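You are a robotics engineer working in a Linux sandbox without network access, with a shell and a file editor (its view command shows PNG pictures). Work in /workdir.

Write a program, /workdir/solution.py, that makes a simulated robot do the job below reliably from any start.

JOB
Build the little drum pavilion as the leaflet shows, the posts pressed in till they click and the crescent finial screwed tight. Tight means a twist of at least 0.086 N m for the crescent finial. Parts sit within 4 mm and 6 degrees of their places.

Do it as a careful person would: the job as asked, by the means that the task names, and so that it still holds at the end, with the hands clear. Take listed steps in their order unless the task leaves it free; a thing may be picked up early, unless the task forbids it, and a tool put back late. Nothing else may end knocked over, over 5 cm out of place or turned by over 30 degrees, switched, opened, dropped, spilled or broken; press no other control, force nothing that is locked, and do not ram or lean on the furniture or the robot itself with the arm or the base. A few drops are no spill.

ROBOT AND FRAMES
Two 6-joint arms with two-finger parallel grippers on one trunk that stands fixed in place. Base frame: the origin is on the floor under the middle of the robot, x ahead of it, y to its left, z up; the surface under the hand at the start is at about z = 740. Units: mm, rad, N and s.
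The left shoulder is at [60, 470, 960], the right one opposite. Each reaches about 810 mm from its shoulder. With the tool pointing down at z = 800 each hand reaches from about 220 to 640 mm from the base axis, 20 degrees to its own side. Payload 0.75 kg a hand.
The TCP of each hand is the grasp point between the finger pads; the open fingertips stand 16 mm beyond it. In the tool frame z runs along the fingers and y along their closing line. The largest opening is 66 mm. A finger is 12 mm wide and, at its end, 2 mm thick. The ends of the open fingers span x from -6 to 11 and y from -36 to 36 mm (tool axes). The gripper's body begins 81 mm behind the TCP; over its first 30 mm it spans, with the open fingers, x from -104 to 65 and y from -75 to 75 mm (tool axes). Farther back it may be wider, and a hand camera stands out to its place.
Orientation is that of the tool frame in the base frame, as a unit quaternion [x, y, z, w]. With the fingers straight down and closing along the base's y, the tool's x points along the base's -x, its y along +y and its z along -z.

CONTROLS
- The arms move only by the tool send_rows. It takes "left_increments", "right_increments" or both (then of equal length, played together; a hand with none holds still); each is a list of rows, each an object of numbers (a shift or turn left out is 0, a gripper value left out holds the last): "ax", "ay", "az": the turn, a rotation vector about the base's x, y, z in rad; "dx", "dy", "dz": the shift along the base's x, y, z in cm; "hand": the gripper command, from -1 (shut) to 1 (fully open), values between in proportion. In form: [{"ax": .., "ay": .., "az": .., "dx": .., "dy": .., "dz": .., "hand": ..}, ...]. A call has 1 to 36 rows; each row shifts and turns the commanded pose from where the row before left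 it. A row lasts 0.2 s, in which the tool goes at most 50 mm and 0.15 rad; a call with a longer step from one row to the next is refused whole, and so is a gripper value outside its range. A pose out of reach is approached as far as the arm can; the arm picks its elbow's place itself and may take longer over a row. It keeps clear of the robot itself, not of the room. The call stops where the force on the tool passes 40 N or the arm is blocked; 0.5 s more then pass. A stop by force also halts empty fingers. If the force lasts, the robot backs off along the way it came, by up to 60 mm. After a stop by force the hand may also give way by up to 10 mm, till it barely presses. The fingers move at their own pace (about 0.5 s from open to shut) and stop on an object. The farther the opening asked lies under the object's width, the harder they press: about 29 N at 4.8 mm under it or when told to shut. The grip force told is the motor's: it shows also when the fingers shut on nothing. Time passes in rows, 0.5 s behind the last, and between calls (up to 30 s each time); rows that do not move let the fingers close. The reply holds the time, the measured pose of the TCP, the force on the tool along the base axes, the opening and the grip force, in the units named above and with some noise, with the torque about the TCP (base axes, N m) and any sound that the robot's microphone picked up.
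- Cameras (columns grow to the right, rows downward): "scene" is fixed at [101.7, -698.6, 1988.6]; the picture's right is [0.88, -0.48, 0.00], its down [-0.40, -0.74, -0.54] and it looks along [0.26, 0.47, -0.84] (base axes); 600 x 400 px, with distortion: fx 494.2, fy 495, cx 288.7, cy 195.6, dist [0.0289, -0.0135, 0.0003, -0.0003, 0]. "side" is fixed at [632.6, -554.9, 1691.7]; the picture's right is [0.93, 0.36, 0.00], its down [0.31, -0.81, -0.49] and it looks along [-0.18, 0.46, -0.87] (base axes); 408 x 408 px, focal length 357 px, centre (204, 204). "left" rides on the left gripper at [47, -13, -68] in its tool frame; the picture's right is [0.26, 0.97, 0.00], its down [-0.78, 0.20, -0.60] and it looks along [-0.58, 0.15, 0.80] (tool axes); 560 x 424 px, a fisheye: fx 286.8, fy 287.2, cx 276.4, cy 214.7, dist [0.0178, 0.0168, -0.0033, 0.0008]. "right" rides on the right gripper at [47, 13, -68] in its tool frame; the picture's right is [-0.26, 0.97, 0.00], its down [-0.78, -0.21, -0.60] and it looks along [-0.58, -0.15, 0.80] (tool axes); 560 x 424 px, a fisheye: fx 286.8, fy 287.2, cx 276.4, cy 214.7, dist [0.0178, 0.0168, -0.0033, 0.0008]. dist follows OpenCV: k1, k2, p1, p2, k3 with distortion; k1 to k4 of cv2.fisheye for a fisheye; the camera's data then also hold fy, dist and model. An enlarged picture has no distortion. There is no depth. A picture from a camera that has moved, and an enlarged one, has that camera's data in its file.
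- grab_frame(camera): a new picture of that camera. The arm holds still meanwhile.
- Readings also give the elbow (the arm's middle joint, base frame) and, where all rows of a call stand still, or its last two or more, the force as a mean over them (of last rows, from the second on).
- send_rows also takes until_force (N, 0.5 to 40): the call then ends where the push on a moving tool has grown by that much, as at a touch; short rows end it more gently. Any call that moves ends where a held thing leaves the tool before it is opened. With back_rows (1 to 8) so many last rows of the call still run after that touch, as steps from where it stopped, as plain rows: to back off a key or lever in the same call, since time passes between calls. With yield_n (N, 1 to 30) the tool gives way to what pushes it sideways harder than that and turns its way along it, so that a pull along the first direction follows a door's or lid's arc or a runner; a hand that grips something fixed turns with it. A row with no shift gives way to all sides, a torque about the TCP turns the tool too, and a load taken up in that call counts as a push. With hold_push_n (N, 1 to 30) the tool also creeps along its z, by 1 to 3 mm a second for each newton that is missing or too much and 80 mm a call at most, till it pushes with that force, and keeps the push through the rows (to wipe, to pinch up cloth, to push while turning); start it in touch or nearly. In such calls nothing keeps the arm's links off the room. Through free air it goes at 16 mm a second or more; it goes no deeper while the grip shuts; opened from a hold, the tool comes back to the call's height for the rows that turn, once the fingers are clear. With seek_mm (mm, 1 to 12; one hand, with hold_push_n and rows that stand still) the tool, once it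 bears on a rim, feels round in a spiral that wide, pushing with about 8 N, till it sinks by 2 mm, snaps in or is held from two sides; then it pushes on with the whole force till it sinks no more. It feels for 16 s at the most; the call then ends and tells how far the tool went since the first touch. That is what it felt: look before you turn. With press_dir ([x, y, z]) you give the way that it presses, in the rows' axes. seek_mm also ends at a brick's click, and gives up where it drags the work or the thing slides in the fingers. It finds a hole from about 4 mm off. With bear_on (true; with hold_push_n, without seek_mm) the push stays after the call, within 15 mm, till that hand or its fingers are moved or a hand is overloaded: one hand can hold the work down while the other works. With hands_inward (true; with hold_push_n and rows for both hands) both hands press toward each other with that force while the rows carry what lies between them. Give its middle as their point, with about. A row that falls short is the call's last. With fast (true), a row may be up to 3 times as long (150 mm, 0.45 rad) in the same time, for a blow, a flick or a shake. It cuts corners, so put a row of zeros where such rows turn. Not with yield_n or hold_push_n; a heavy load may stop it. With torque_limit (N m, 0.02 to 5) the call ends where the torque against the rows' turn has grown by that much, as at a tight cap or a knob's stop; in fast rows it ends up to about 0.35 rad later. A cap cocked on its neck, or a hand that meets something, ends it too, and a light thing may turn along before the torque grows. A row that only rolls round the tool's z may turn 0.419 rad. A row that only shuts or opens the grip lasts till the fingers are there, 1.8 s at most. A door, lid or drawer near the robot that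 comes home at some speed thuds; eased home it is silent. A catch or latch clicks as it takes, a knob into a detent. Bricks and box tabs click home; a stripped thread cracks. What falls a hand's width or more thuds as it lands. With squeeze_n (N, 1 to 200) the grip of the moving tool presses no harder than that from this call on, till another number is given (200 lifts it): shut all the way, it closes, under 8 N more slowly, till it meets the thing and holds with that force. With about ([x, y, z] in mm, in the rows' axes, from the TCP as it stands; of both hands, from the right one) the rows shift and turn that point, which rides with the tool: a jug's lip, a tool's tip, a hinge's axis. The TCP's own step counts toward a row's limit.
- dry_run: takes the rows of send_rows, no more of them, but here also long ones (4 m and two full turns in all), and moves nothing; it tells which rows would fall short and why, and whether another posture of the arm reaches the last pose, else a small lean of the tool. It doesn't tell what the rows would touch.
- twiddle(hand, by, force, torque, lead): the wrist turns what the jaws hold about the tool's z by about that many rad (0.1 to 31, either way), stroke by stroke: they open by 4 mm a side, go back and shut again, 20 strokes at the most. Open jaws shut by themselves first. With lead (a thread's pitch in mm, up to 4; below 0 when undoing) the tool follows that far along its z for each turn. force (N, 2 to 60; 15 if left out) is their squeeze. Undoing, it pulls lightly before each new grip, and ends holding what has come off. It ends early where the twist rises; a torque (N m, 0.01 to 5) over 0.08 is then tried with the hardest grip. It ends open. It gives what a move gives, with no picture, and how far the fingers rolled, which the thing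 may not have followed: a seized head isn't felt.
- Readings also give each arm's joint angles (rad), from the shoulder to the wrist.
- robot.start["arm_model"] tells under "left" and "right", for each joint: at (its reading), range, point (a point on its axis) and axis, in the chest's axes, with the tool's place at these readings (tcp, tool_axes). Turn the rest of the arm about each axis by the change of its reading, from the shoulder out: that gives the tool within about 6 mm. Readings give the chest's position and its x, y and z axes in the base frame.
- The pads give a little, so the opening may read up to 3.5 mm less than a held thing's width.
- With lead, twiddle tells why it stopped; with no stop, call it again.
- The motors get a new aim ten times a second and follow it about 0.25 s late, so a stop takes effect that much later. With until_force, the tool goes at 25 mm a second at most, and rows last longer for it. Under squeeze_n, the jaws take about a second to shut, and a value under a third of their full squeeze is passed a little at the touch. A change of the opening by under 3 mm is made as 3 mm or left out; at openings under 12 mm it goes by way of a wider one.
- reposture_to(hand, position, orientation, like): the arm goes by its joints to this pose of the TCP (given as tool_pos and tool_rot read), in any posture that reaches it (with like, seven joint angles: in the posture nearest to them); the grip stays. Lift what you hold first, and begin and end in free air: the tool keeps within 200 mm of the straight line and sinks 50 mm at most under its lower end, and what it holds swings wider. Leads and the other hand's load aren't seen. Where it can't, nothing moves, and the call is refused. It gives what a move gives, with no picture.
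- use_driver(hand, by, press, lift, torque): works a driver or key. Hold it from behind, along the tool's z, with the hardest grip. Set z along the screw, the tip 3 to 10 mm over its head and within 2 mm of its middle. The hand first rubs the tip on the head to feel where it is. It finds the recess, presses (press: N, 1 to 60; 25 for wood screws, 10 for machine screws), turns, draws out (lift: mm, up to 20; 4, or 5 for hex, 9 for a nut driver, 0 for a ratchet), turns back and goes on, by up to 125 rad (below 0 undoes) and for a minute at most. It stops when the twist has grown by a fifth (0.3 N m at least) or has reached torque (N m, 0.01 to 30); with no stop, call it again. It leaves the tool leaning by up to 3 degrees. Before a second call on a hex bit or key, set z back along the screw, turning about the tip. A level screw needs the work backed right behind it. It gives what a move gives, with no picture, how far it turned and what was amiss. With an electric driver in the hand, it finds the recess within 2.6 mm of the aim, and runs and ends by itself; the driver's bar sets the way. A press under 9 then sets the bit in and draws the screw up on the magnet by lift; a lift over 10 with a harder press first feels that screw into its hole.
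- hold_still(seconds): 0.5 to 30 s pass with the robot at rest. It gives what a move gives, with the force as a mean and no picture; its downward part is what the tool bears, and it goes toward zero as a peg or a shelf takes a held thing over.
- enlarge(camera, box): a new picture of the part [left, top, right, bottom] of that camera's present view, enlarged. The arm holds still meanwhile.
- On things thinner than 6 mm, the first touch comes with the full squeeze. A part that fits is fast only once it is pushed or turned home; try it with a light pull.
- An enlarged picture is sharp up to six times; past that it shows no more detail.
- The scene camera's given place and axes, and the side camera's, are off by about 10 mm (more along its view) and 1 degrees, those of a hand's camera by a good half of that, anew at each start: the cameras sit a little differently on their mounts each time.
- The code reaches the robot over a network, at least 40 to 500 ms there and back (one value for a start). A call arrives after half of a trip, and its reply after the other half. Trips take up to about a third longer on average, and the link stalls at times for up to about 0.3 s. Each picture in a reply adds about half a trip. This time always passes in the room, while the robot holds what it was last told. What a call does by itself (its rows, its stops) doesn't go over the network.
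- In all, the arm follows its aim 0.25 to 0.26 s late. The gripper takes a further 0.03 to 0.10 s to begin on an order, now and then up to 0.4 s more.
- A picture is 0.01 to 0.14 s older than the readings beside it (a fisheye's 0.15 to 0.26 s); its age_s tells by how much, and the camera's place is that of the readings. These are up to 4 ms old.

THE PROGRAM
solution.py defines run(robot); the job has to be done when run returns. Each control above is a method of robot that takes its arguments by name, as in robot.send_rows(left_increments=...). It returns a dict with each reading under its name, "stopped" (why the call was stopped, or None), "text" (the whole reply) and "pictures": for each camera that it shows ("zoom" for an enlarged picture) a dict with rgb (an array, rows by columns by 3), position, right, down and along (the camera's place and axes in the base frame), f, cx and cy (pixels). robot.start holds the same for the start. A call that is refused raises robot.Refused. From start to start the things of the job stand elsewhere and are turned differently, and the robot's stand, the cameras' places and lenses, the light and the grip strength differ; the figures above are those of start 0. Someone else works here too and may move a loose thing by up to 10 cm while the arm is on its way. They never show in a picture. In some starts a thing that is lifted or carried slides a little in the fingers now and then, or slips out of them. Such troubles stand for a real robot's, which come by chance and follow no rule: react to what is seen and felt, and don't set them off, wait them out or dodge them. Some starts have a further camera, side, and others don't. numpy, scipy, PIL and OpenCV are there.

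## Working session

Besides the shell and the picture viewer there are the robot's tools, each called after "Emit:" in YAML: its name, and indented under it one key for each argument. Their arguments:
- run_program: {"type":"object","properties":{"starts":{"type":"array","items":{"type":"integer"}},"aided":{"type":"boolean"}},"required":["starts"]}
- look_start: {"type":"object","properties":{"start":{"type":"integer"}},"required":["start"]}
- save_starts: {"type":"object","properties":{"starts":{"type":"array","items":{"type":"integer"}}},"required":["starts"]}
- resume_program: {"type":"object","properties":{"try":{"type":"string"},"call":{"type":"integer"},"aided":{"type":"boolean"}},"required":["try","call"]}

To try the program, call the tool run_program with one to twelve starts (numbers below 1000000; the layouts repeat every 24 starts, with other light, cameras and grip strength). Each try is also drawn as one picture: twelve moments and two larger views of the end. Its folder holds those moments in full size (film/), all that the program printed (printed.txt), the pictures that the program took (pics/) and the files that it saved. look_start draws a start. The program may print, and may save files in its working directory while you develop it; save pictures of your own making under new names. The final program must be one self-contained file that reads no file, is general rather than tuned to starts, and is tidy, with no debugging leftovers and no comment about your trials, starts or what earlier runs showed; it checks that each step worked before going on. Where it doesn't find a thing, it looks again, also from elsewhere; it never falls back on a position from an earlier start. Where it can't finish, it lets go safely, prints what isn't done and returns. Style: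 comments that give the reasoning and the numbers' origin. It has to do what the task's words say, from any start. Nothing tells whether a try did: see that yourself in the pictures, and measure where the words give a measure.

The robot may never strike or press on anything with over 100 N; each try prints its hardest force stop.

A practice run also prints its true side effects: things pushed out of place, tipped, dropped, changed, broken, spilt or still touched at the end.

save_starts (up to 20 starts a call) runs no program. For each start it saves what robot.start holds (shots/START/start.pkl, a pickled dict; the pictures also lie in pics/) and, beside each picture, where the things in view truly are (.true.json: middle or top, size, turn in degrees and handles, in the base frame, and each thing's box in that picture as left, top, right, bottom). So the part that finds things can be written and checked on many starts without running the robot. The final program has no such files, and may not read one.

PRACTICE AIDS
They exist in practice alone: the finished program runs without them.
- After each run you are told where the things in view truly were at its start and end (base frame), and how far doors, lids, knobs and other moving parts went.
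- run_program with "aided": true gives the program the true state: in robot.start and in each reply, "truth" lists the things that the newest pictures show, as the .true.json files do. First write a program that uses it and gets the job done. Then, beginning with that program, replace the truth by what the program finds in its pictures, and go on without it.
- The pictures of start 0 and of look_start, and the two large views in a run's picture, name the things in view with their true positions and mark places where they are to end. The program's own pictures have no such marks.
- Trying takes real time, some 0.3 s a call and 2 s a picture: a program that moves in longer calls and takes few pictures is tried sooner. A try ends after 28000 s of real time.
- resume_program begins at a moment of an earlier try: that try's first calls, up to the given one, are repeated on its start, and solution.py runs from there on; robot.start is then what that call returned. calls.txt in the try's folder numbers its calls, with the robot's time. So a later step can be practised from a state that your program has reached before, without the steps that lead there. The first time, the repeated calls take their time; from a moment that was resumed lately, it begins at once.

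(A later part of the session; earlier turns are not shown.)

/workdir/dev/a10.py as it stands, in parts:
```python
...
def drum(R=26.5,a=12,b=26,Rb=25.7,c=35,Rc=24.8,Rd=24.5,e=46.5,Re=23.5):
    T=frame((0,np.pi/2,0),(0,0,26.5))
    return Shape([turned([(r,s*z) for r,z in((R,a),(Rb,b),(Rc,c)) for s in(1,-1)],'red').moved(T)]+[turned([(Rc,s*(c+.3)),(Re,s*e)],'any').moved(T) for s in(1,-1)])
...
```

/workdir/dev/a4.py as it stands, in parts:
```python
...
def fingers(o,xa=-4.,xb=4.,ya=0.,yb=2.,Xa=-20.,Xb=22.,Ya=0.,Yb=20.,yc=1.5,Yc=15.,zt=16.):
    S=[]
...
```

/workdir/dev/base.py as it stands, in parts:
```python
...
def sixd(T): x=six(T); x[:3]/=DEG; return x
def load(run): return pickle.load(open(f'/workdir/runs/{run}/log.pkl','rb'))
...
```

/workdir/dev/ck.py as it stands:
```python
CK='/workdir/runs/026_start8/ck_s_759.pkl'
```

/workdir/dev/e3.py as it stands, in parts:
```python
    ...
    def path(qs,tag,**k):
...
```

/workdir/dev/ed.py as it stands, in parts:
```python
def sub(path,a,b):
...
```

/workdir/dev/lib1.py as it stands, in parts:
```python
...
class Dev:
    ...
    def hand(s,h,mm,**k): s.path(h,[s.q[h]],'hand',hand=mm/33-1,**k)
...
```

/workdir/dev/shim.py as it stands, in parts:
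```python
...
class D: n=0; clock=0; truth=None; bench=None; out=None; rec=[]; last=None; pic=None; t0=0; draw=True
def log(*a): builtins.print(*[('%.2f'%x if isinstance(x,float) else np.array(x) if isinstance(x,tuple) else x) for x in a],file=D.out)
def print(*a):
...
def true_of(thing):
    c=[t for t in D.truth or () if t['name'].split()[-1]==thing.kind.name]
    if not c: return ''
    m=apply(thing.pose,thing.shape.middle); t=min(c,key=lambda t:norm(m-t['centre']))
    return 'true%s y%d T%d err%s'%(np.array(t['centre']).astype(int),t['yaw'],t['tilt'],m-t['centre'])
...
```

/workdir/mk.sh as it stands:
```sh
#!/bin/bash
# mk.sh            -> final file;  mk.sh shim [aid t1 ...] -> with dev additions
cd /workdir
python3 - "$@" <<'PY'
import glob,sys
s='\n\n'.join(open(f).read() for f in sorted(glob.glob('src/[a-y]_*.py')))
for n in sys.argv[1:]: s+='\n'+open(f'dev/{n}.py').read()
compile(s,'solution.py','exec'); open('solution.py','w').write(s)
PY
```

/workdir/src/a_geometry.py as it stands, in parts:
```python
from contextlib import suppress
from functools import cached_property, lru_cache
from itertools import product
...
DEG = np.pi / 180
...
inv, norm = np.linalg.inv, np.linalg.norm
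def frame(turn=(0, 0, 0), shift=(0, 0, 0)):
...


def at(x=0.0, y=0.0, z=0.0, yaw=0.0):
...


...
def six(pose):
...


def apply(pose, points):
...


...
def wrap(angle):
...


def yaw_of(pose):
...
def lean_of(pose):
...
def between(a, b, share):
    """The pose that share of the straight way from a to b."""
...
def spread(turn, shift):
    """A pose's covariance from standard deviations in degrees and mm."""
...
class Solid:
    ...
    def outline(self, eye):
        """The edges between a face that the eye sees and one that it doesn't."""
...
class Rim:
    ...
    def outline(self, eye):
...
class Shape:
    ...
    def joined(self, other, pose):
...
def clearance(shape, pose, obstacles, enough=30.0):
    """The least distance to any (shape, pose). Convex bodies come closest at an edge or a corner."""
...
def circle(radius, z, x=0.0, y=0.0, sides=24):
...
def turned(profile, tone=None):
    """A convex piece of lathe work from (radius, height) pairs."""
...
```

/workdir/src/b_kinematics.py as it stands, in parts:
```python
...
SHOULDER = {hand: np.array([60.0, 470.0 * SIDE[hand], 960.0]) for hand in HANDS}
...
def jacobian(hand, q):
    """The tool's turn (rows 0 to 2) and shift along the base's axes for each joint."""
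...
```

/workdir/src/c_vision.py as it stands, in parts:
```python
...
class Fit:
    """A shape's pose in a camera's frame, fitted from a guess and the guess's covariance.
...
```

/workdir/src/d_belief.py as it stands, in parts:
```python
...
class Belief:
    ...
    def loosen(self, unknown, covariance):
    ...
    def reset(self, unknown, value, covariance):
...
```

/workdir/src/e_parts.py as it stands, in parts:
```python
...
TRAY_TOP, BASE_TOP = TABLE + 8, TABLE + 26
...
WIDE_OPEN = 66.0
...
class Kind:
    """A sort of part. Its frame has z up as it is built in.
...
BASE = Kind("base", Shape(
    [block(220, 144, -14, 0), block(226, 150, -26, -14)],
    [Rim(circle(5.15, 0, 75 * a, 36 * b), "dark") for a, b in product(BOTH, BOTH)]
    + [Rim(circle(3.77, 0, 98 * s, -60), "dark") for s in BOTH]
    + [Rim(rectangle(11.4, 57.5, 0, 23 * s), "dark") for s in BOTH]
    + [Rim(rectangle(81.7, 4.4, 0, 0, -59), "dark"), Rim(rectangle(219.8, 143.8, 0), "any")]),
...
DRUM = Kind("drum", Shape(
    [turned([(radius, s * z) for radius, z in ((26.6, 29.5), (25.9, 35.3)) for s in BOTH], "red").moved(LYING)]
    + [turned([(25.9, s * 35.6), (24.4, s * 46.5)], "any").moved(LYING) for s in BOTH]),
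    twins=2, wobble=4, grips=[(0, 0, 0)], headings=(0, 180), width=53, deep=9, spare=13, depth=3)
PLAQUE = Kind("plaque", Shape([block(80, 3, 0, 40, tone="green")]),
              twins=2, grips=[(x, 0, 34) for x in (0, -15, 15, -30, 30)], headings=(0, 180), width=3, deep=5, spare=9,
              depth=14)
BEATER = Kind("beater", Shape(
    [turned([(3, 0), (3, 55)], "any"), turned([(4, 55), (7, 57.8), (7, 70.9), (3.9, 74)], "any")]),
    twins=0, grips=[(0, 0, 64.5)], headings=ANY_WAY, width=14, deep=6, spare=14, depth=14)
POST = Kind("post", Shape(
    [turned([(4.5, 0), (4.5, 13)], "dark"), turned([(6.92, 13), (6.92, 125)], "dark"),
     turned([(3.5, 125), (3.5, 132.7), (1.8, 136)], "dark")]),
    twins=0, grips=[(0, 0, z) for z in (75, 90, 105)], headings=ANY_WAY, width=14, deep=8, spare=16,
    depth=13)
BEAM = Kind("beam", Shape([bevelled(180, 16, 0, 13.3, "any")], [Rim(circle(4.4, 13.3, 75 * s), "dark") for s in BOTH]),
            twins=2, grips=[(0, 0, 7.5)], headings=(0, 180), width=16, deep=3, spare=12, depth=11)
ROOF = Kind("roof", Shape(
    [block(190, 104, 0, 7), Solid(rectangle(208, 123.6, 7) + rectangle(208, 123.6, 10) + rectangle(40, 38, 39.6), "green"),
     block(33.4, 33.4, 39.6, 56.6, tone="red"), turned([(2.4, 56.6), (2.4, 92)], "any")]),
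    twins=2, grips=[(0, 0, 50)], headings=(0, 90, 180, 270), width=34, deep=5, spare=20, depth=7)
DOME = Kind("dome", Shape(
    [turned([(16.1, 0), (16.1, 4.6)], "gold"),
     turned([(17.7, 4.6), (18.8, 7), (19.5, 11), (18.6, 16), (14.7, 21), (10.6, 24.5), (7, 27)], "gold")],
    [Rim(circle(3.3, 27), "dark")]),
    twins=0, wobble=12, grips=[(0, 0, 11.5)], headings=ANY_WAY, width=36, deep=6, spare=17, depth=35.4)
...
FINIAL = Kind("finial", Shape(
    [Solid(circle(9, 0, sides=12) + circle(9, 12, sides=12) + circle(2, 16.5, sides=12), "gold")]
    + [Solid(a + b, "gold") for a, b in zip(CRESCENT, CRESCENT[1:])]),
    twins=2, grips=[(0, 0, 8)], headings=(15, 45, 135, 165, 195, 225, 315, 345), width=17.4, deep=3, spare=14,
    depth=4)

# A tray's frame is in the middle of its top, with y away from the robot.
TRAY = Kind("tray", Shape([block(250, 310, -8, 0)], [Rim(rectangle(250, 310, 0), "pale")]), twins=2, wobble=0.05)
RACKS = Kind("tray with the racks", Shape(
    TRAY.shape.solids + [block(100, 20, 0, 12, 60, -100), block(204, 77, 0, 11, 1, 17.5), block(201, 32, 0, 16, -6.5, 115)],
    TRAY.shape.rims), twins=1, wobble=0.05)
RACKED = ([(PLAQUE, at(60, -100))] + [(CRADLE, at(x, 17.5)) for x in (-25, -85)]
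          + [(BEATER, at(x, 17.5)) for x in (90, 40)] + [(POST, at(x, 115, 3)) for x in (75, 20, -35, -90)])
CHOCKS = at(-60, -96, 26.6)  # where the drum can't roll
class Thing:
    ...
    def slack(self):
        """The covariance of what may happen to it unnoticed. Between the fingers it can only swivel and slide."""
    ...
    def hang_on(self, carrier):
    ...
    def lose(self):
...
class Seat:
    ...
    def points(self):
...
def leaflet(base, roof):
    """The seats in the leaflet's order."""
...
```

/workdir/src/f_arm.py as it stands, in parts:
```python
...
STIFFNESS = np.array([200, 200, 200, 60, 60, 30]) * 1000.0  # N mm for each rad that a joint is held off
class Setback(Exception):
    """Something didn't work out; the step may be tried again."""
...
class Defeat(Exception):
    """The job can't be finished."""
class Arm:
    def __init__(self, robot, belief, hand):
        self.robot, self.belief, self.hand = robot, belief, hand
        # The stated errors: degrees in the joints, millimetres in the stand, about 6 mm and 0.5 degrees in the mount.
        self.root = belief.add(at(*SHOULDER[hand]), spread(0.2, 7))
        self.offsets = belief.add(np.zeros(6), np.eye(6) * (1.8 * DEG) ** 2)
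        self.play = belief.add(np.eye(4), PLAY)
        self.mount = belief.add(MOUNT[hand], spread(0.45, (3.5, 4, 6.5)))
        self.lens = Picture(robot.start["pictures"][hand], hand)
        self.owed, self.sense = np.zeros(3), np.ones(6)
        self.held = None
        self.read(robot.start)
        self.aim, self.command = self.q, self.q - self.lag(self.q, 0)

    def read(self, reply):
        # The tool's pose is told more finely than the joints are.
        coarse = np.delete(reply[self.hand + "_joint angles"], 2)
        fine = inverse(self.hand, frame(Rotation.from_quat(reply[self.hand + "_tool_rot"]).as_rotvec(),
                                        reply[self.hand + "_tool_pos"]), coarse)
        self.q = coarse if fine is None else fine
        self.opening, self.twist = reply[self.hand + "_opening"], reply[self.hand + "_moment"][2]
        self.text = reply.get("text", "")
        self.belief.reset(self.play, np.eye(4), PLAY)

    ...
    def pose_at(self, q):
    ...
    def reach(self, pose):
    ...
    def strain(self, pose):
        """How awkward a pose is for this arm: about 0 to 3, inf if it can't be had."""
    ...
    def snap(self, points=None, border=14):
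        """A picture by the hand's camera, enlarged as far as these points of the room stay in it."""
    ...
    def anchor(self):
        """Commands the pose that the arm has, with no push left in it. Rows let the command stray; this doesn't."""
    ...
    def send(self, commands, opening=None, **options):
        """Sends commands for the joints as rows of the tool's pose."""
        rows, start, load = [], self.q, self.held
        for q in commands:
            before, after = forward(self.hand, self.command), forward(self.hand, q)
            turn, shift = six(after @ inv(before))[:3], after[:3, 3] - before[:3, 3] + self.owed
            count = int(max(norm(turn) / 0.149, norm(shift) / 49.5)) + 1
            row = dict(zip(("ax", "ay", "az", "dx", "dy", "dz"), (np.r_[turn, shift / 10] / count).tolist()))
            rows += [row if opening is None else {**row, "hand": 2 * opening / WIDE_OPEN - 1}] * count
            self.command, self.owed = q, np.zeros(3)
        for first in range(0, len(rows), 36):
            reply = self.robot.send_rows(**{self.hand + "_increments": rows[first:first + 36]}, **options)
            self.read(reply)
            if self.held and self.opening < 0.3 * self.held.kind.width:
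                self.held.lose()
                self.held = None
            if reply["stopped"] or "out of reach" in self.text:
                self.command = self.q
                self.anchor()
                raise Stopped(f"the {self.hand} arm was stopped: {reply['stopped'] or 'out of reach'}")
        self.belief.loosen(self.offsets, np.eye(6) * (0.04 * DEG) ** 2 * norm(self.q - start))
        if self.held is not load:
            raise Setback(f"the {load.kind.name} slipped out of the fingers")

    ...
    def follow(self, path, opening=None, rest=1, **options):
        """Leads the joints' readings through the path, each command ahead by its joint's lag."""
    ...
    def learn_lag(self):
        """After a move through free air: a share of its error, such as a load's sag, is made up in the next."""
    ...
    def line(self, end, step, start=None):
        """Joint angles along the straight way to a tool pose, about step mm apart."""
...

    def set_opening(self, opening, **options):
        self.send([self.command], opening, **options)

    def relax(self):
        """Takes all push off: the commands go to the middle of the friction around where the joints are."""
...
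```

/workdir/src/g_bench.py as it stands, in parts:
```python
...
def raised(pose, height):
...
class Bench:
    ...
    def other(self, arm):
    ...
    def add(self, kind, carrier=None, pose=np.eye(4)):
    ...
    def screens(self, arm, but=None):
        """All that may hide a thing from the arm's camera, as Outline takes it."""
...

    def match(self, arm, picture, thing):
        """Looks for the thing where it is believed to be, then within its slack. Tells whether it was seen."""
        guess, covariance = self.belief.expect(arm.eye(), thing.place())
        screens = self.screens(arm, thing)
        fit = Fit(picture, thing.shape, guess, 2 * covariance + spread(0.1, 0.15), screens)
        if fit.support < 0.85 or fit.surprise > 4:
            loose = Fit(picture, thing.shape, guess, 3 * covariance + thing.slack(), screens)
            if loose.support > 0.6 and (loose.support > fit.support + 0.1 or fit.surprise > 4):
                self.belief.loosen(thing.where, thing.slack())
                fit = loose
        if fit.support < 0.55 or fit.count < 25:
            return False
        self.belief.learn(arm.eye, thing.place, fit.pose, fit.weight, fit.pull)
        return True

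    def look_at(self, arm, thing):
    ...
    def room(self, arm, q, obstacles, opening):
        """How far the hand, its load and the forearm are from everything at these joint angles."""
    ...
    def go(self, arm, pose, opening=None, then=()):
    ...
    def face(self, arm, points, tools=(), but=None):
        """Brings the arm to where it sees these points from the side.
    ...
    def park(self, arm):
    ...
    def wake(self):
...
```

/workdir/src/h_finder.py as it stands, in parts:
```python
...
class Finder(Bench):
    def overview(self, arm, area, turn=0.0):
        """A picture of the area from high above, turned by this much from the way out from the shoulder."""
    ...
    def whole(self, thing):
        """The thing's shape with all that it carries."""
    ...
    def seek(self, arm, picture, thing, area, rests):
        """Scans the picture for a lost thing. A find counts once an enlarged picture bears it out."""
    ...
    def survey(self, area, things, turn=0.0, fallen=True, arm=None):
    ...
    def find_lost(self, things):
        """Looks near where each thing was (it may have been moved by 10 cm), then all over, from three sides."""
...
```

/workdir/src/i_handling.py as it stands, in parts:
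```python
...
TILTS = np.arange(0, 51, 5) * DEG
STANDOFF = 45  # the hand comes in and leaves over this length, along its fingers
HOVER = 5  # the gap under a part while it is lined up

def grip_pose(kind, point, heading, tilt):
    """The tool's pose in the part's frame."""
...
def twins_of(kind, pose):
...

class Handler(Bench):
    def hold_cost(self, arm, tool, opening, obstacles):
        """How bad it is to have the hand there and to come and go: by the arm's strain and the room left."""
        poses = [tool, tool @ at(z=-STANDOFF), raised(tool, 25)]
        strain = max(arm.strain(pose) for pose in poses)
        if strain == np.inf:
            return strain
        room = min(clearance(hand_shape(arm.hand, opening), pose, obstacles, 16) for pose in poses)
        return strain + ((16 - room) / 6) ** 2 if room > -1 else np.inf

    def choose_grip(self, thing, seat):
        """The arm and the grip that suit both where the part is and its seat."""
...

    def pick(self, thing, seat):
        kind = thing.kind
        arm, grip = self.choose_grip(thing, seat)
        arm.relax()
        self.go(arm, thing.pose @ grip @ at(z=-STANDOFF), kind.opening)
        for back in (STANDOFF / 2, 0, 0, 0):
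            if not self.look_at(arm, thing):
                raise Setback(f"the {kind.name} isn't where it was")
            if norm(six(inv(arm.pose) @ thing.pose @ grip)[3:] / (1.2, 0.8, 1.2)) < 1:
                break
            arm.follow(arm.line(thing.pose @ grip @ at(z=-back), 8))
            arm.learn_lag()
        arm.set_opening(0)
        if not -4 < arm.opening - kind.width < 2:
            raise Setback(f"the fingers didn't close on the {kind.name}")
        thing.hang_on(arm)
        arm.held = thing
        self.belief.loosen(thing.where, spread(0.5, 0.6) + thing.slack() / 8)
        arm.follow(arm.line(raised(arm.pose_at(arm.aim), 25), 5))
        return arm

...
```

```bash
cd /workdir && cat > tmp/e.py <<'EOF'
exec(open('dev/ed.py').read())
sub('src/g_bench.py','def match(self, arm, picture, thing):','def match(self, arm, picture, thing, shape=None):')
sub('src/g_bench.py','''        screens = self.screens(arm, thing)
        fit = Fit(picture, thing.shape, guess''','''        shape, screens = shape or thing.shape, self.screens(arm, thing)[:3 if shape else None]
        fit = Fit(picture, shape, guess''')
sub('src/g_bench.py','loose = Fit(picture, thing.shape,','loose = Fit(picture, shape,')
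sub('src/e_parts.py','''
# A tray's frame''','''SPUN_FINIAL = Shape([turned([(8.85, 0), (8.85, 12), (2, 16.5)], "gold"), turned([(4, 16.5), (11, 24), (10, 34)])])

# A tray's frame''')
between('src/i_handling.py','    def pick(',None,'''    def grasp(self, thing, seat):
        """Closes in on the part, looking at each stop, and shuts the fingers on it."""
        kind = thing.kind
        arm, grip = self.choose_grip(thing, seat)
        arm.anchor()
        far = next(back for back in (100, 75, STANDOFF) if arm.strain(thing.pose @ grip @ at(z=-back)) < np.inf)
        self.go(arm, thing.pose @ grip @ at(z=-far), kind.opening)
        for back in (STANDOFF, STANDOFF / 2, 0, 0, 0):
            if not self.look_at(arm, thing) and not self.look_at(arm, thing):
                if thing.carrier:
                    thing.carrier.lost = True
                thing.lose()
                raise Setback(f"the {kind.name} isn't where it was")
            if norm(six(inv(arm.pose) @ thing.pose @ grip)[3:] / (1.2, 0.8, 1.2)) < 1:
                break
            if back and self.hold_cost(arm, thing.pose @ grip, kind.opening, self.obstacles(thing), -3) == np.inf:
                raise Setback(f"the {kind.name} needs another grip")
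            arm.move(thing.pose @ grip @ at(z=-back), 16 if back == STANDOFF else 8)
        arm.set_opening(0, squeeze_n=FULL_SQUEEZE)
        if not max(kind.width - 4, 0.3 * kind.width) < arm.opening < kind.width + 2:
            self.belief.loosen(thing.where, thing.slack())
            raise Setback(f"the fingers didn't close on the {kind.name}")
        if thing.carrier:
            self.belief.loosen(thing.carrier.where, thing.carrier.slack() / 100)
        arm.held, arm.taken_from = thing, thing.pose
        thing.hang_on(arm)
        self.belief.loosen(thing.where, spread(0.5, 0.6) + thing.slack() / 8)
        return arm

    def pick(self, thing, seat):
        arm = self.grasp(thing, seat)
        arm.move(raised(arm.pose_at(arm.aim), max(25, thing.kind.depth + 8)), 5)
        self.look_at(arm, thing)
        return arm

    def best_twin(self, arm, seat):
        """Of the turns that leave the held part looking the same, the one that suits the arm best at the seat."""
        thing = arm.held
        twins, obstacles = twins_of(thing.kind, seat), self.obstacles(thing)
        costs = [self.hold_cost(arm, twin @ inv(thing.where.value), thing.kind.opening, obstacles, -3) for twin in twins]
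        if min(costs) == np.inf:
            raise Setback(f"the {thing.kind.name} can't be put in as it is held")
        return inv(seat) @ twins[np.argmin(costs)]

    @staticmethod
    def tool_for(arm, pose):
        """The pose to ask of the arm so that what it holds has this one."""
        return pose @ inv(arm.held.where.value) @ inv(arm.play.value)

    @staticmethod
    def miss(thing, pose):
        """How far the part's foot is off the pose: sideways, upward, and its lean."""
        off = inv(pose) @ thing.pose
        foot = thing.shape.points[thing.shape.points[:, 2] < thing.shape.points[:, 2].min() + 1]
        if thing.kind is FINIAL or not thing.kind.twins:
            foot = foot.mean(0, keepdims=True)
        shifts = apply(off, foot) - foot
        return norm(shifts[:, :2], axis=1).max(), shifts[:, 2].max(), lean_of(off)

    def watch(self, seat):
        """Both cameras measure the part and its carrier, each in one picture. Tells whether the part was seen."""
        thing, seen = seat.thing, []
        self.belief.loosen(thing.where, thing.slack() / 400)
        for arm in self.arms:
            picture = arm.snap(np.vstack([seat.points, thing.corners]))
            seen.append([self.match(arm, picture, each) for each in (seat.carrier, thing)])
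        carrier_seen, thing_seen = np.any(seen, 0)
        if not carrier_seen:
            (seat.carrier.carrier or seat.carrier).lose()
            raise Setback(f"the {seat.carrier.kind.name} isn't where it was")
        return thing_seen

    def line_up(self, arm, seat):
        """Brings the held part just over its seat."""
        thing, height = arm.held, seat.kind.depth + HOVER
        for attempt in range(7):
            if not self.watch(seat):
                self.belief.loosen(thing.where, 2 * thing.slack())  # it may have slid in the fingers
                continue
            aside, above, _ = self.miss(thing, raised(seat.pose, height))
            if attempt and aside < 0.7 + 0.4 * attempt and abs(above) < 3:
                return
            arm.move(self.tool_for(arm, raised(seat.pose, height)), 4)
        raise Setback(f"the {thing.kind.name} can't be lined up")

    def enter(self, arm, seat):
        """Lowers the lined-up part by 5 mm past the first touch. The arm is soft, so a part that lands
        on the rim is pressed only lightly; it is then rubbed round in widening circles till it sinks."""
        mouth = self.tool_for(arm, raised(seat.pose, seat.kind.depth - 5))
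        arm.follow(arm.line(mouth, 2.5))
        for radius in (1.2, 2.4, None):
            if self.miss(arm.held, seat.pose)[1] < seat.kind.depth - 2.2:
                return True
            if radius:
                arm.follow([arm.reach(at(*point) @ mouth) for point in circle(radius, 0, sides=10) + [(radius, 0, 0), (0, 0, 0)]])
        return False

    def settle(self, arm, seat):
        aside = at(*seat.carrier.pose[:3, :3] @ seat.aside)
        near, home = (self.tool_for(arm, aside @ raised(seat.pose, z)) for z in (min(3, seat.kind.depth - 4), -1.8))
        arm.follow(arm.line(near, 2.5) + arm.line(home, 2.5, near))
        self.belief.loosen(seat.carrier.where, seat.carrier.slack() / 100)

    def insert(self, arm, seat):
        """Carries the held part to its seat and lowers it in, till both cameras agree that it is home."""
        thing = arm.held
        seat.local = seat.local @ self.best_twin(arm, seat.pose)
        over = raised(seat.pose, thing.kind.depth)
        self.face(self.other(arm), seat.points, [self.tool_for(arm, over)])
        self.go(arm, self.tool_for(arm, raised(over, 20)))
        for _ in range(3):
            self.line_up(arm, seat)
            if self.enter(arm, seat) or thing.kind.depth < 5:
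                self.settle(arm, seat)
            if self.watch(seat) and self.miss(thing, seat.pose)[1] < np.clip(thing.kind.depth - 2.5, 1.5, 3):
                return
            arm.move(self.tool_for(arm, raised(thing.pose, thing.kind.depth + HOVER - self.miss(thing, seat.pose)[1])), 4)
        raise Setback(f"the {thing.kind.name} doesn't go in")

    def let_go(self, arm, carrier):
        thing, arm.held = arm.held, None
        thing.hang_on(carrier)
        self.belief.loosen(thing.where, spread(1.5, 1))
        arm.set_opening(thing.kind.opening)
        arm.move(arm.pose_at(arm.aim) @ at(z=-STANDOFF), 7)

    def set_down(self, arm, pose):
        """Puts the held part down where no close fit is needed."""
        self.go(arm, self.tool_for(arm, raised(pose, 25)))
        arm.follow(arm.line(self.tool_for(arm, raised(pose, -1)), 3))
        self.let_go(arm, None)

    def back_off(self, arm):
        """Gets the hand out of a tight spot: with a part straight up, else back along its fingers."""
        if not arm.held and arm.shut:
            arm.set_opening(min(arm.opening + 8, WIDE_OPEN))
        if self.room(arm, arm.q, self.obstacles(arm.held), arm.opening) < 20:
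            with suppress(Setback):
                tool = arm.pose_at(arm.aim)
                arm.move(raised(tool, arm.held.kind.depth + 10) if arm.held else tool @ at(z=-STANDOFF), 5)
''')
sub('src/i_handling.py','def hold_cost(self, arm, tool, opening, obstacles):','def hold_cost(self, arm, tool, opening, obstacles, least=-1):')
sub('src/i_handling.py','if room > -1 else','if room > least else')
sub('src/i_handling.py','HOVER = 5 ','FULL_SQUEEZE = 200  # lifts the limit on the grip\nHOVER = 5 ')
sub('src/f_arm.py','    def set_opening(','''    def move(self, end, step):
        self.follow(self.line(end, step))
        self.learn_lag()

    def set_opening(''')
sub('src/f_arm.py','        self.held = None\n        self.read','        self.held = self.taken_from = None\n        self.shut = self.clicked = False\n        self.read')
sub('src/f_arm.py','''        self.text = reply.get("text", "")
''','''        self.clicked |= "snap" in reply.get("text", "")
''')
sub('src/f_arm.py','"out of reach" in self.text','"out of reach" in reply["text"]')
sub('src/f_arm.py','''self.q, self.held
''','''self.q, self.held
        self.shut = self.shut if opening is None else opening == 0
''')
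EOF
python3 tmp/e.py
cat > src/k_job.py <<'EOF'
# ---------------------------------------------------------------------------
# The job
# ---------------------------------------------------------------------------
TRIES = 5
FACING = -np.pi / 2  # the base's turn at which its front is toward the robot
PITCH, DOME_TOP = 0.8, 83.6  # the rod's M5 thread, and where the finial comes to bear in the roof's frame
# Tight is 0.086 N m. The twist read is good to 0.025 N m, so well over that is asked for.
TWIST_WANTED, TWIST_ENOUGH = 0.16, 0.125


class Builder(Handler):
    def __init__(self, robot):
        super().__init__(robot)
        self.base, self.racks, self.drum, self.roof = (self.add(kind) for kind in (BASE, RACKS, DRUM, ROOF))
        self.others = [self.add(kind) for kind in (BEAM, BEAM, DOME, FINIAL)]
        self.tray = self.add(TRAY)
        for kind, pose in RACKED:
            self.add(kind, self.racks, pose)
        self.seats = leaflet(self.base, self.roof)
        self.steps = ([("find the parts", self.find_kit), ("keep the drum from rolling", self.chock_drum),
                       ("set the base in reach", self.set_base)]
                      + [(f"put in a {seat.kind.name}", partial(self.fill, seat)) for seat in self.seats]
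                      + [("screw the finial tight", self.screw), ("check all parts", self.inspect)])

    def build(self):
        while self.steps:
            self.attempt(*self.steps[0])
            self.steps.pop(0)

    def attempt(self, name, step):
        for _ in range(TRIES):
            try:
                if step != self.find_kit:
                    self.find_lost([thing for thing in self.things if thing is not self.tray])
                return step()
            except Setback as setback:
                print(f"{name}: {setback}")
                for arm in self.arms:
                    with suppress(Setback):
                        self.back_off(arm)
        raise Defeat(f"no success in {TRIES} tries")

    def finish(self):
        """Puts back whatever is still held and takes the hands clear."""
        for arm in self.arms:
            with suppress(Setback):
                self.back_off(arm)
                if arm.held:
                    self.set_down(arm, arm.taken_from)
            with suppress(Setback):
                self.park(arm)

    def find_kit(self):
        """A first look where each thing is likeliest; whatever this misses is then sought everywhere."""
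        self.wake()
        for arm, area, things in zip(self.arms, (LEFT_AREA, RIGHT_AREA),
                                     ([self.racks, self.drum], [self.roof, *self.others, self.tray])):
            # The base lies flat at a known height, so it shows each arm's errors and ties the two together.
            self.survey(MIDDLE_AREA, [self.base], arm=arm)
            if self.base.known:
                self.match(arm, self.overview(arm, (self.base.pose[:2, 3], 90)), self.base)
            self.survey(area, things, fallen=False, arm=arm)

    def chock_drum(self):
        """Taking parts from the tray jolts it: a drum that lies near its rim could roll off the table."""
        x, y, _ = (inv(self.racks.pose) @ self.drum.pose)[:3, 3]
        if not self.drum.carrier and abs(x) < 85 and abs(y) < 115:
            return
        arm = self.drum.carrier or self.pick(self.drum, self.racks.pose @ CHOCKS)
        local = CHOCKS @ self.best_twin(arm, self.racks.pose @ CHOCKS)
        self.go(arm, self.tool_for(arm, raised(self.racks.pose @ local, 70)))
        self.match(arm, arm.snap(), self.racks, self.whole(self.racks))
        self.set_down(arm, self.racks.pose @ local)

    # -- the base --------------------------------------------------------------------------------------------
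    def base_way(self):
        """Poses that bring the base between the trays, facing the robot, where both hands reach every seat."""
        start = self.base.pose
        things = [thing for thing in self.things if thing.known and thing.carrier is None and thing is not self.base]
        obstacles = [(thing.shape, thing.pose) for thing in things]
        parts = [(thing.shape, thing.pose) for thing in things if thing.kind.depth]
        # The trays reach 155 mm from their middles, so there is table under the base's middle and well before it.
        x = self.racks.pose[0, 3] - 110
        goal = max((at(x, y, BASE_TOP, FACING) for y in range(-200, 201, 5)),
                   key=lambda pose: clearance(BASE.shape, pose, obstacles, 15) + clearance(BASE.shape, pose, parts, 60) / 8
                   - abs(pose[1, 3] - 10) / 20)
        if norm((goal - start)[:3, 3]) < 20 and abs(wrap(yaw_of(start) - FACING)) < 8 * DEG:
            return []
        ways = []
        for share, shift in product((0, 0.3, 0.6, 1), range(-45, 46, 9)):
            pivot = between(goal, start, share)[:3, 3] + (0, shift, 0)
            stops, way = [start, at(*pivot, yaw_of(start)), at(*pivot, FACING), goal], [start]
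            for a, b in zip(stops, stops[1:]):
                step = six(inv(a) @ b)
                count = int(norm(step[:3]) / 0.17 + norm(step[3:]) / 20) + 1
                way += [between(a, b, (k + 1) / count) for k in range(count)]
            rubs = [12 - clearance(BASE.shape, pose, obstacles, 12) for pose in way]
            ways.append((max(rubs) + np.sum(rubs) / 10 + (pivot[0] - x) / 30 + abs(shift) / 30, way))
        return min(ways, key=lambda option: option[0])[1]

    def set_base(self):
        for _ in range(6):
            way = self.base_way()
            if not way:
                return
            self.drag_base(way)

    def drag_base(self, way):
        """The base is too heavy and too wide to lift. This pinches the bridge between its slots and drags it
        along the way, as far as one grip reaches."""
        base, options = self.base, []
        for arm, heading, tilt, roll in product(self.arms, BASE.headings, np.arange(-30, 51, 10) * DEG, (0, -0.2, 0.2)):
            grip = at(z=-4 - 17 * abs(roll)) @ frame((0, roll, 0)) @ grip_pose(BASE, (0, 0, 0), heading, tilt)
            strains = np.array([max(arm.strain(pose @ grip), arm.strain(pose @ grip @ at(z=-STANDOFF))) for pose in way])
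            count = np.argmax(np.r_[strains, np.inf] > 3)
            if count > 1:
                options.append((strains[:count].max() + 6 * tilt ** 2 + 60 * abs(roll) - count, arm, grip, count))
        if not options:
            raise Setback("the base is out of reach")
        _, arm, grip, count = min(options, key=lambda option: option[0])
        self.park(self.other(arm))
        self.go(arm, base.pose @ grip @ at(z=-STANDOFF), BASE.opening)
        for back in (20, 17, 0):
            if not self.match(arm, arm.snap(), base):
                base.lose()
                raise Setback("the base isn't where it was")
            arm.move(base.pose @ grip @ at(z=-back), 6)
        arm.set_opening(0, squeeze_n=FULL_SQUEEZE)
        if abs(arm.opening - BASE.width) > 4:
            self.belief.loosen(base.where, base.slack())
            raise Setback("the fingers didn't close on the base")
        try:
            arm.follow([q for a, b in zip([base.pose] + way[1:], way[1:count]) for q in arm.line(b @ grip, 20, a @ grip)])
            arm.relax()
        finally:
            end = arm.pose @ inv(grip)
            self.belief.reset(base.where, at(*end[:2, 3], BASE_TOP, yaw_of(end)), base.slack())
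        arm.set_opening(BASE.opening)
        arm.move(arm.pose_at(arm.aim) @ at(z=-STANDOFF), 7)
        for thing in (self.racks, *self.others):  # it may have brushed them
            self.belief.loosen(thing.where, thing.slack() / 4)
        if not self.match(arm, arm.snap(), base):
            base.lose()
            raise Setback("the base didn't follow")

    # -- the parts -------------------------------------------------------------------------------------------
    def fill(self, seat):
        taken = [each.thing for each in self.seats]
        thing = seat.thing = seat.thing or next(t for t in self.things if t.kind is seat.kind and t not in taken)
        arm = thing.carrier if thing.carrier in self.arms else self.pick(thing, seat.pose)
        arm.clicked = False
        self.insert(arm, seat)
        if thing.kind is POST:
            self.press(arm, seat)
        self.let_go(arm, seat.carrier)
        if not self.watch(seat) and not arm.clicked:
            thing.lose()
            raise Setback(f"the {thing.kind.name} didn't stay")
        if thing.kind is POST:  # it is one with the base now, and shows the cameras where the base is
            self.base.shape = self.base.shape.joined(thing.shape, seat.local)
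            self.things.remove(thing)
        elif not self.sits(seat, 0.75):
            raise Setback(f"the {thing.kind.name} sits askew")

    def sits(self, seat, share):
        """Whether the part is within this share of the 4 mm and 6 degrees allowed."""
        off, middle = inv(seat.pose) @ seat.thing.pose, seat.kind.shape.middle
        return norm(apply(off, middle) - middle) < 4 * share and lean_of(off) < 6 * DEG * share

    def press(self, arm, seat):
        """Pushes straight down, ever harder, till the post clicks. Each joint is set off by its share of the force."""
        q = arm.reach(self.tool_for(arm, raised(seat.pose, -0.5)))
        for force in (6, 9, 12, 15, 18):
            if arm.clicked or self.miss(seat.thing, seat.pose)[1] < -3:
                break
            arm.follow([q - force * jacobian(arm.hand, q)[5] / STIFFNESS], rest=2)
        arm.relax()
        if not arm.clicked:
            raise Setback("the post didn't click")

    # -- the finial ------------------------------------------------------------------------------------------
    def plan_strokes(self, finial):
        """The rod is too far out for an upright hand, so a tilted one swings about it.
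        Gives the arm, its grip and the angles that a stroke runs through (clockwise from above)."""
        foot, obstacles, options = at(*finial.pose[:3, 3]), self.obstacles(finial), []
        for arm, tilt, swing in product(self.arms, TILTS, (60, 50, 40, 30)):
            grip = grip_pose(FINIAL, FINIAL.grips[0], np.arctan2(*(foot[:3, 3] - SHOULDER[arm.hand])[1::-1]), tilt)
            cost = max(self.hold_cost(arm, foot @ at(yaw=a * DEG) @ grip, FINIAL.opening, obstacles) for a in (swing, 0, -swing))
            options.append((cost + 4 * tilt ** 2 - swing / 20, arm, grip, np.arange(swing, -swing - 1, -5) * DEG))
        cost, *plan = min(options, key=lambda option: option[0])
        if cost == np.inf:
            raise Setback("the finial is out of reach")
        return plan

    def screw(self):
        seat, roof_seat = self.seats[-1], next(each for each in self.seats if each.kind is ROOF)
        finial, roof = seat.thing, self.roof
        finial.shape = SPUN_FINIAL
        arm, grip, angles = self.plan_strokes(finial)

        def tool(angle, share=0.0):
            """The roof has play on the beams; with share, the hand eases it back toward their middle."""
            drift = ((roof_seat.pose - roof.pose)[:3, 3] * (1, 1, 0)).clip(-1.5, 1.5)
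            return at(*apply(roof.pose, (0, 0, finial.where.value[2, 3])) + share * drift, angle) @ grip

        def twists(enough=np.inf):
            """Turns in steps of 5 degrees and reads the twist, as means of two neighbouring readings."""
            readings = []
            for angle in angles[1:15]:
                arm.follow([arm.reach(tool(angle))], rest=2)
                readings.append(arm.twist)
                if len(readings) > 1 and np.mean(readings[-2:]) > enough:
                    break
            return np.convolve(readings, (0.5, 0.5), "valid")

        def swing_back():
            arm.relax()
            arm.set_opening(FINIAL.opening)
            self.belief.loosen(roof.where, spread((0.05, 0.05, 0.7), (1, 1, 0.05)))
            self.belief.loosen(finial.where, spread(0.1, (0.1, 0.1, 0.3)))
            now = yaw_of(arm.pose_at(arm.aim) @ inv(grip))
            arm.follow([arm.reach(tool(angle)) for angle in np.linspace(now, angles[0], int((angles[0] - now) / 0.14) + 2)])
            arm.learn_lag()
            for each in self.arms:
                picture = each.snap(np.vstack([roof.corners, finial.corners]) if each is arm else seat.points)
                self.match(each, picture, roof)
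            if not self.look_at(self.other(arm), finial) and not self.watch(seat):
                raise Setback("the finial can't be seen")
            arm.move(tool(angles[0]), 4)

        self.face(self.other(arm), seat.points, [tool(angle) for angle in (angles[0], 0, angles[-1])], finial)
        self.go(arm, tool(0) @ at(z=-STANDOFF), FINIAL.opening)
        self.watch(seat)
        arm.move(tool(0), 6)
        swing_back()
        idle = twists().mean()  # the joints' own friction, read with open fingers
        turned_by, best = 0.0, []
        for _ in range(60):
            swing_back()
            if best and (best[-1] > TWIST_WANTED or sum(twist > TWIST_ENOUGH for twist in best) > 1):
                break
            # The thread runs free for about six turns. A light grip slips on the nut before it could strip it.
            bearing = turned_by > 2 * np.pi * 6.3
            if not bearing:
                arm.set_opening(0, squeeze_n=20)
                try:
                    arm.follow([arm.reach(tool(angle, k / len(angles))) for k, angle in enumerate(angles)], torque_limit=0.12)
                    turned_by += angles[0] - angles[-1]
                except Stopped:
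                    swing_back()
                    bearing = finial.where.value[2, 3] < DOME_TOP + 1.5 * PITCH
            if bearing:
                arm.set_opening(0, squeeze_n=FULL_SQUEEZE)
                best.append(twists(idle + TWIST_WANTED).max() - idle)
        else:
            raise Defeat("the finial doesn't get tight")
        print(f"the finial is tight: {max(best):.2f} N m")
        arm.move(arm.pose_at(arm.aim) @ at(z=-STANDOFF), 7)

    # -- the last look ---------------------------------------------------------------------------------------
    def inspect(self):
        for seat in self.seats:
            if seat.kind in (BEATER, PLAQUE, ROOF):
                self.belief.loosen(seat.thing.where, spread(2, 0.7))
                for arm in self.arms:
                    self.face(arm, seat.points, but=seat.thing)
                seen = self.watch(seat)
                print(seat.kind.name, seen, self.sits(seat, 1), sixd(inv(seat.pose) @ seat.thing.pose))


def run(robot):
    builder = Builder(robot)
    try:
        builder.build()
    except (Defeat, robot.Refused) as reason:
        print(f"Giving up: {reason}. Not done: " + "; ".join(name for name, _ in builder.steps))
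    builder.finish()
EOF
sed -i 's/from functools import cached_property, lru_cache/from functools import cached_property, lru_cache, partial/' src/a_geometry.py; sed -i 's/class Handler(Bench)/class Handler(Finder)/' src/i_handling.py
cat > tmp/f.py <<'EOF'
exec(open('/workdir/dev/base.py').read())
for n in sys.argv[1:]:
  S=pickle.load(open(f'shots/{n}/start.pkl','rb'))
  class R: start=S
  b=Builder(R); T=json.load(open(f'shots/{n}/pics/000_scene.true.json'))['things']
  for arm,area,things in zip(b.arms[:1]+b.arms,(MIDDLE_AREA,LEFT_AREA,RIGHT_AREA),([b.base],[b.racks,b.drum],[b.roof,*b.others,b.tray])):
    arm.snap=lambda *a,arm=arm:arm.lens
    for t in things:
        t0=time.time(); b.seek(arm,arm.lens,t,area,t.kind.rests)
        print(n,t.kind.name,'%.1fs'%(time.time()-t0),t.lost or (apply(t.pose,t.shape.middle).round(),round(yaw_of(t.pose)/DEG)),[(x['centre'],x['yaw']) for x in T if x['name'].endswith(t.kind.name)])
EOF
export OMP_NUM_THREADS=1 OPENBLAS_NUM_THREADS=1; python3 tmp/f.py 2
```

```text
2 base 3.0s (array([448.,  51., 753.]), -12) [([443.0, 46.0, 753.0], -11.0)]
2 tray with the racks 9.5s (array([471., 294., 752.]), -94) []
2 drum 4.1s (array([381., 360., 776.]), 86) [([371.0, 362.0, 774.0], -94.0)]
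2 roof 2.0s (array([ 554., -262.,  790.]), 85) [([562.0, -260.0, 794.0], -94.0)]
2 beam 2.0s (array([ 352., -221.,  750.]), 73) [([353.0, -217.0, 754.0], -107.0), ([399.0, -249.0, 754.0], -94.0)]
2 beam 2.0s (array([ 399., -252.,  752.]), 85) [([353.0, -217.0, 754.0], -107.0), ([399.0, -249.0, 754.0], -94.0)]
2 dome 0.4s (array([ 459., -207.,  754.]), 0) [([455.0, -202.0, 761.0], -94.0)]
2 finial 2.0s True [([448.0, -302.0, 765.0], 86.0)]
2 tray 2.4s (array([ 476., -261.,  744.]), 85) []
```

```bash
cd /workdir && cat >> dev/shim.py <<'EOF'
G={id(v):k for k,v in list(globals().items()) if isinstance(v,(Kind,Shape)) or isinstance(v,type) and v.__module__==Kind.__module__}
class PK(pickle.Pickler):
    def persistent_id(s,o): return 'robot' if isinstance(o,Spy) else G.get(id(o))
class UP_(pickle.Unpickler):
    def persistent_load(s,n): return D.robot if n=='robot' else globals()[n]
_attempt=Builder.attempt
def attempt(b,name,step):
    for a in b.arms: a.lens.log=a.lens.light=a.lens.rgb=None
    PK(open('ck_%d.pkl'%D.n,'wb')).dump(b); log('STEP',name,D.n,'t%.0f'%D.clock); return _attempt(b,name,step)
Builder.attempt=attempt
def restore(robot,path):
    D.robot=robot; D.n=int(path[:-4].split('_')[-1]); return UP_(open(path,'rb')).load()
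_seek=Finder.seek
def seek(s,arm,picture,thing,*a):
    D.fits=[]; t0=time.process_time(); _seek(s,arm,picture,thing,*a)
    if D.pic and not thing.lost:
        for u in D.fits[-1].outline.pixels: cv2.circle(D.pic[1],tuple(int(v) for v in np.rint(u*16)),12,(0,255,255),-1,cv2.LINE_AA,4)
    log('  seek v%d'%D.n,arm.hand[0],thing.kind.name,'LOST' if thing.lost else 'found','%.0fs'%(time.process_time()-t0),' '.join('%.2f/%.2f'%(f.support,f.weakest)+('' if f.outline.picture is picture else '/%.1f*'%f.surprise) for f in D.fits),'' if thing.lost else sixd(thing.pose),'' if thing.lost else true_of(thing))
Finder.seek=seek
EOF
sed -i 's/m=apply(thing.pose,thing.shape.middle); t=min/m=apply(thing.pose,thing.kind.shape.middle); t=min/' dev/shim.py
cat > dev/res.py <<'EOF'
def trial(robot):
    b=restore(robot,CK)
    try: b.build()
    except Defeat as e: print('DEFEAT',e)
    b.finish()
EOF
./mk.sh shim
```

```text
(no output)
```

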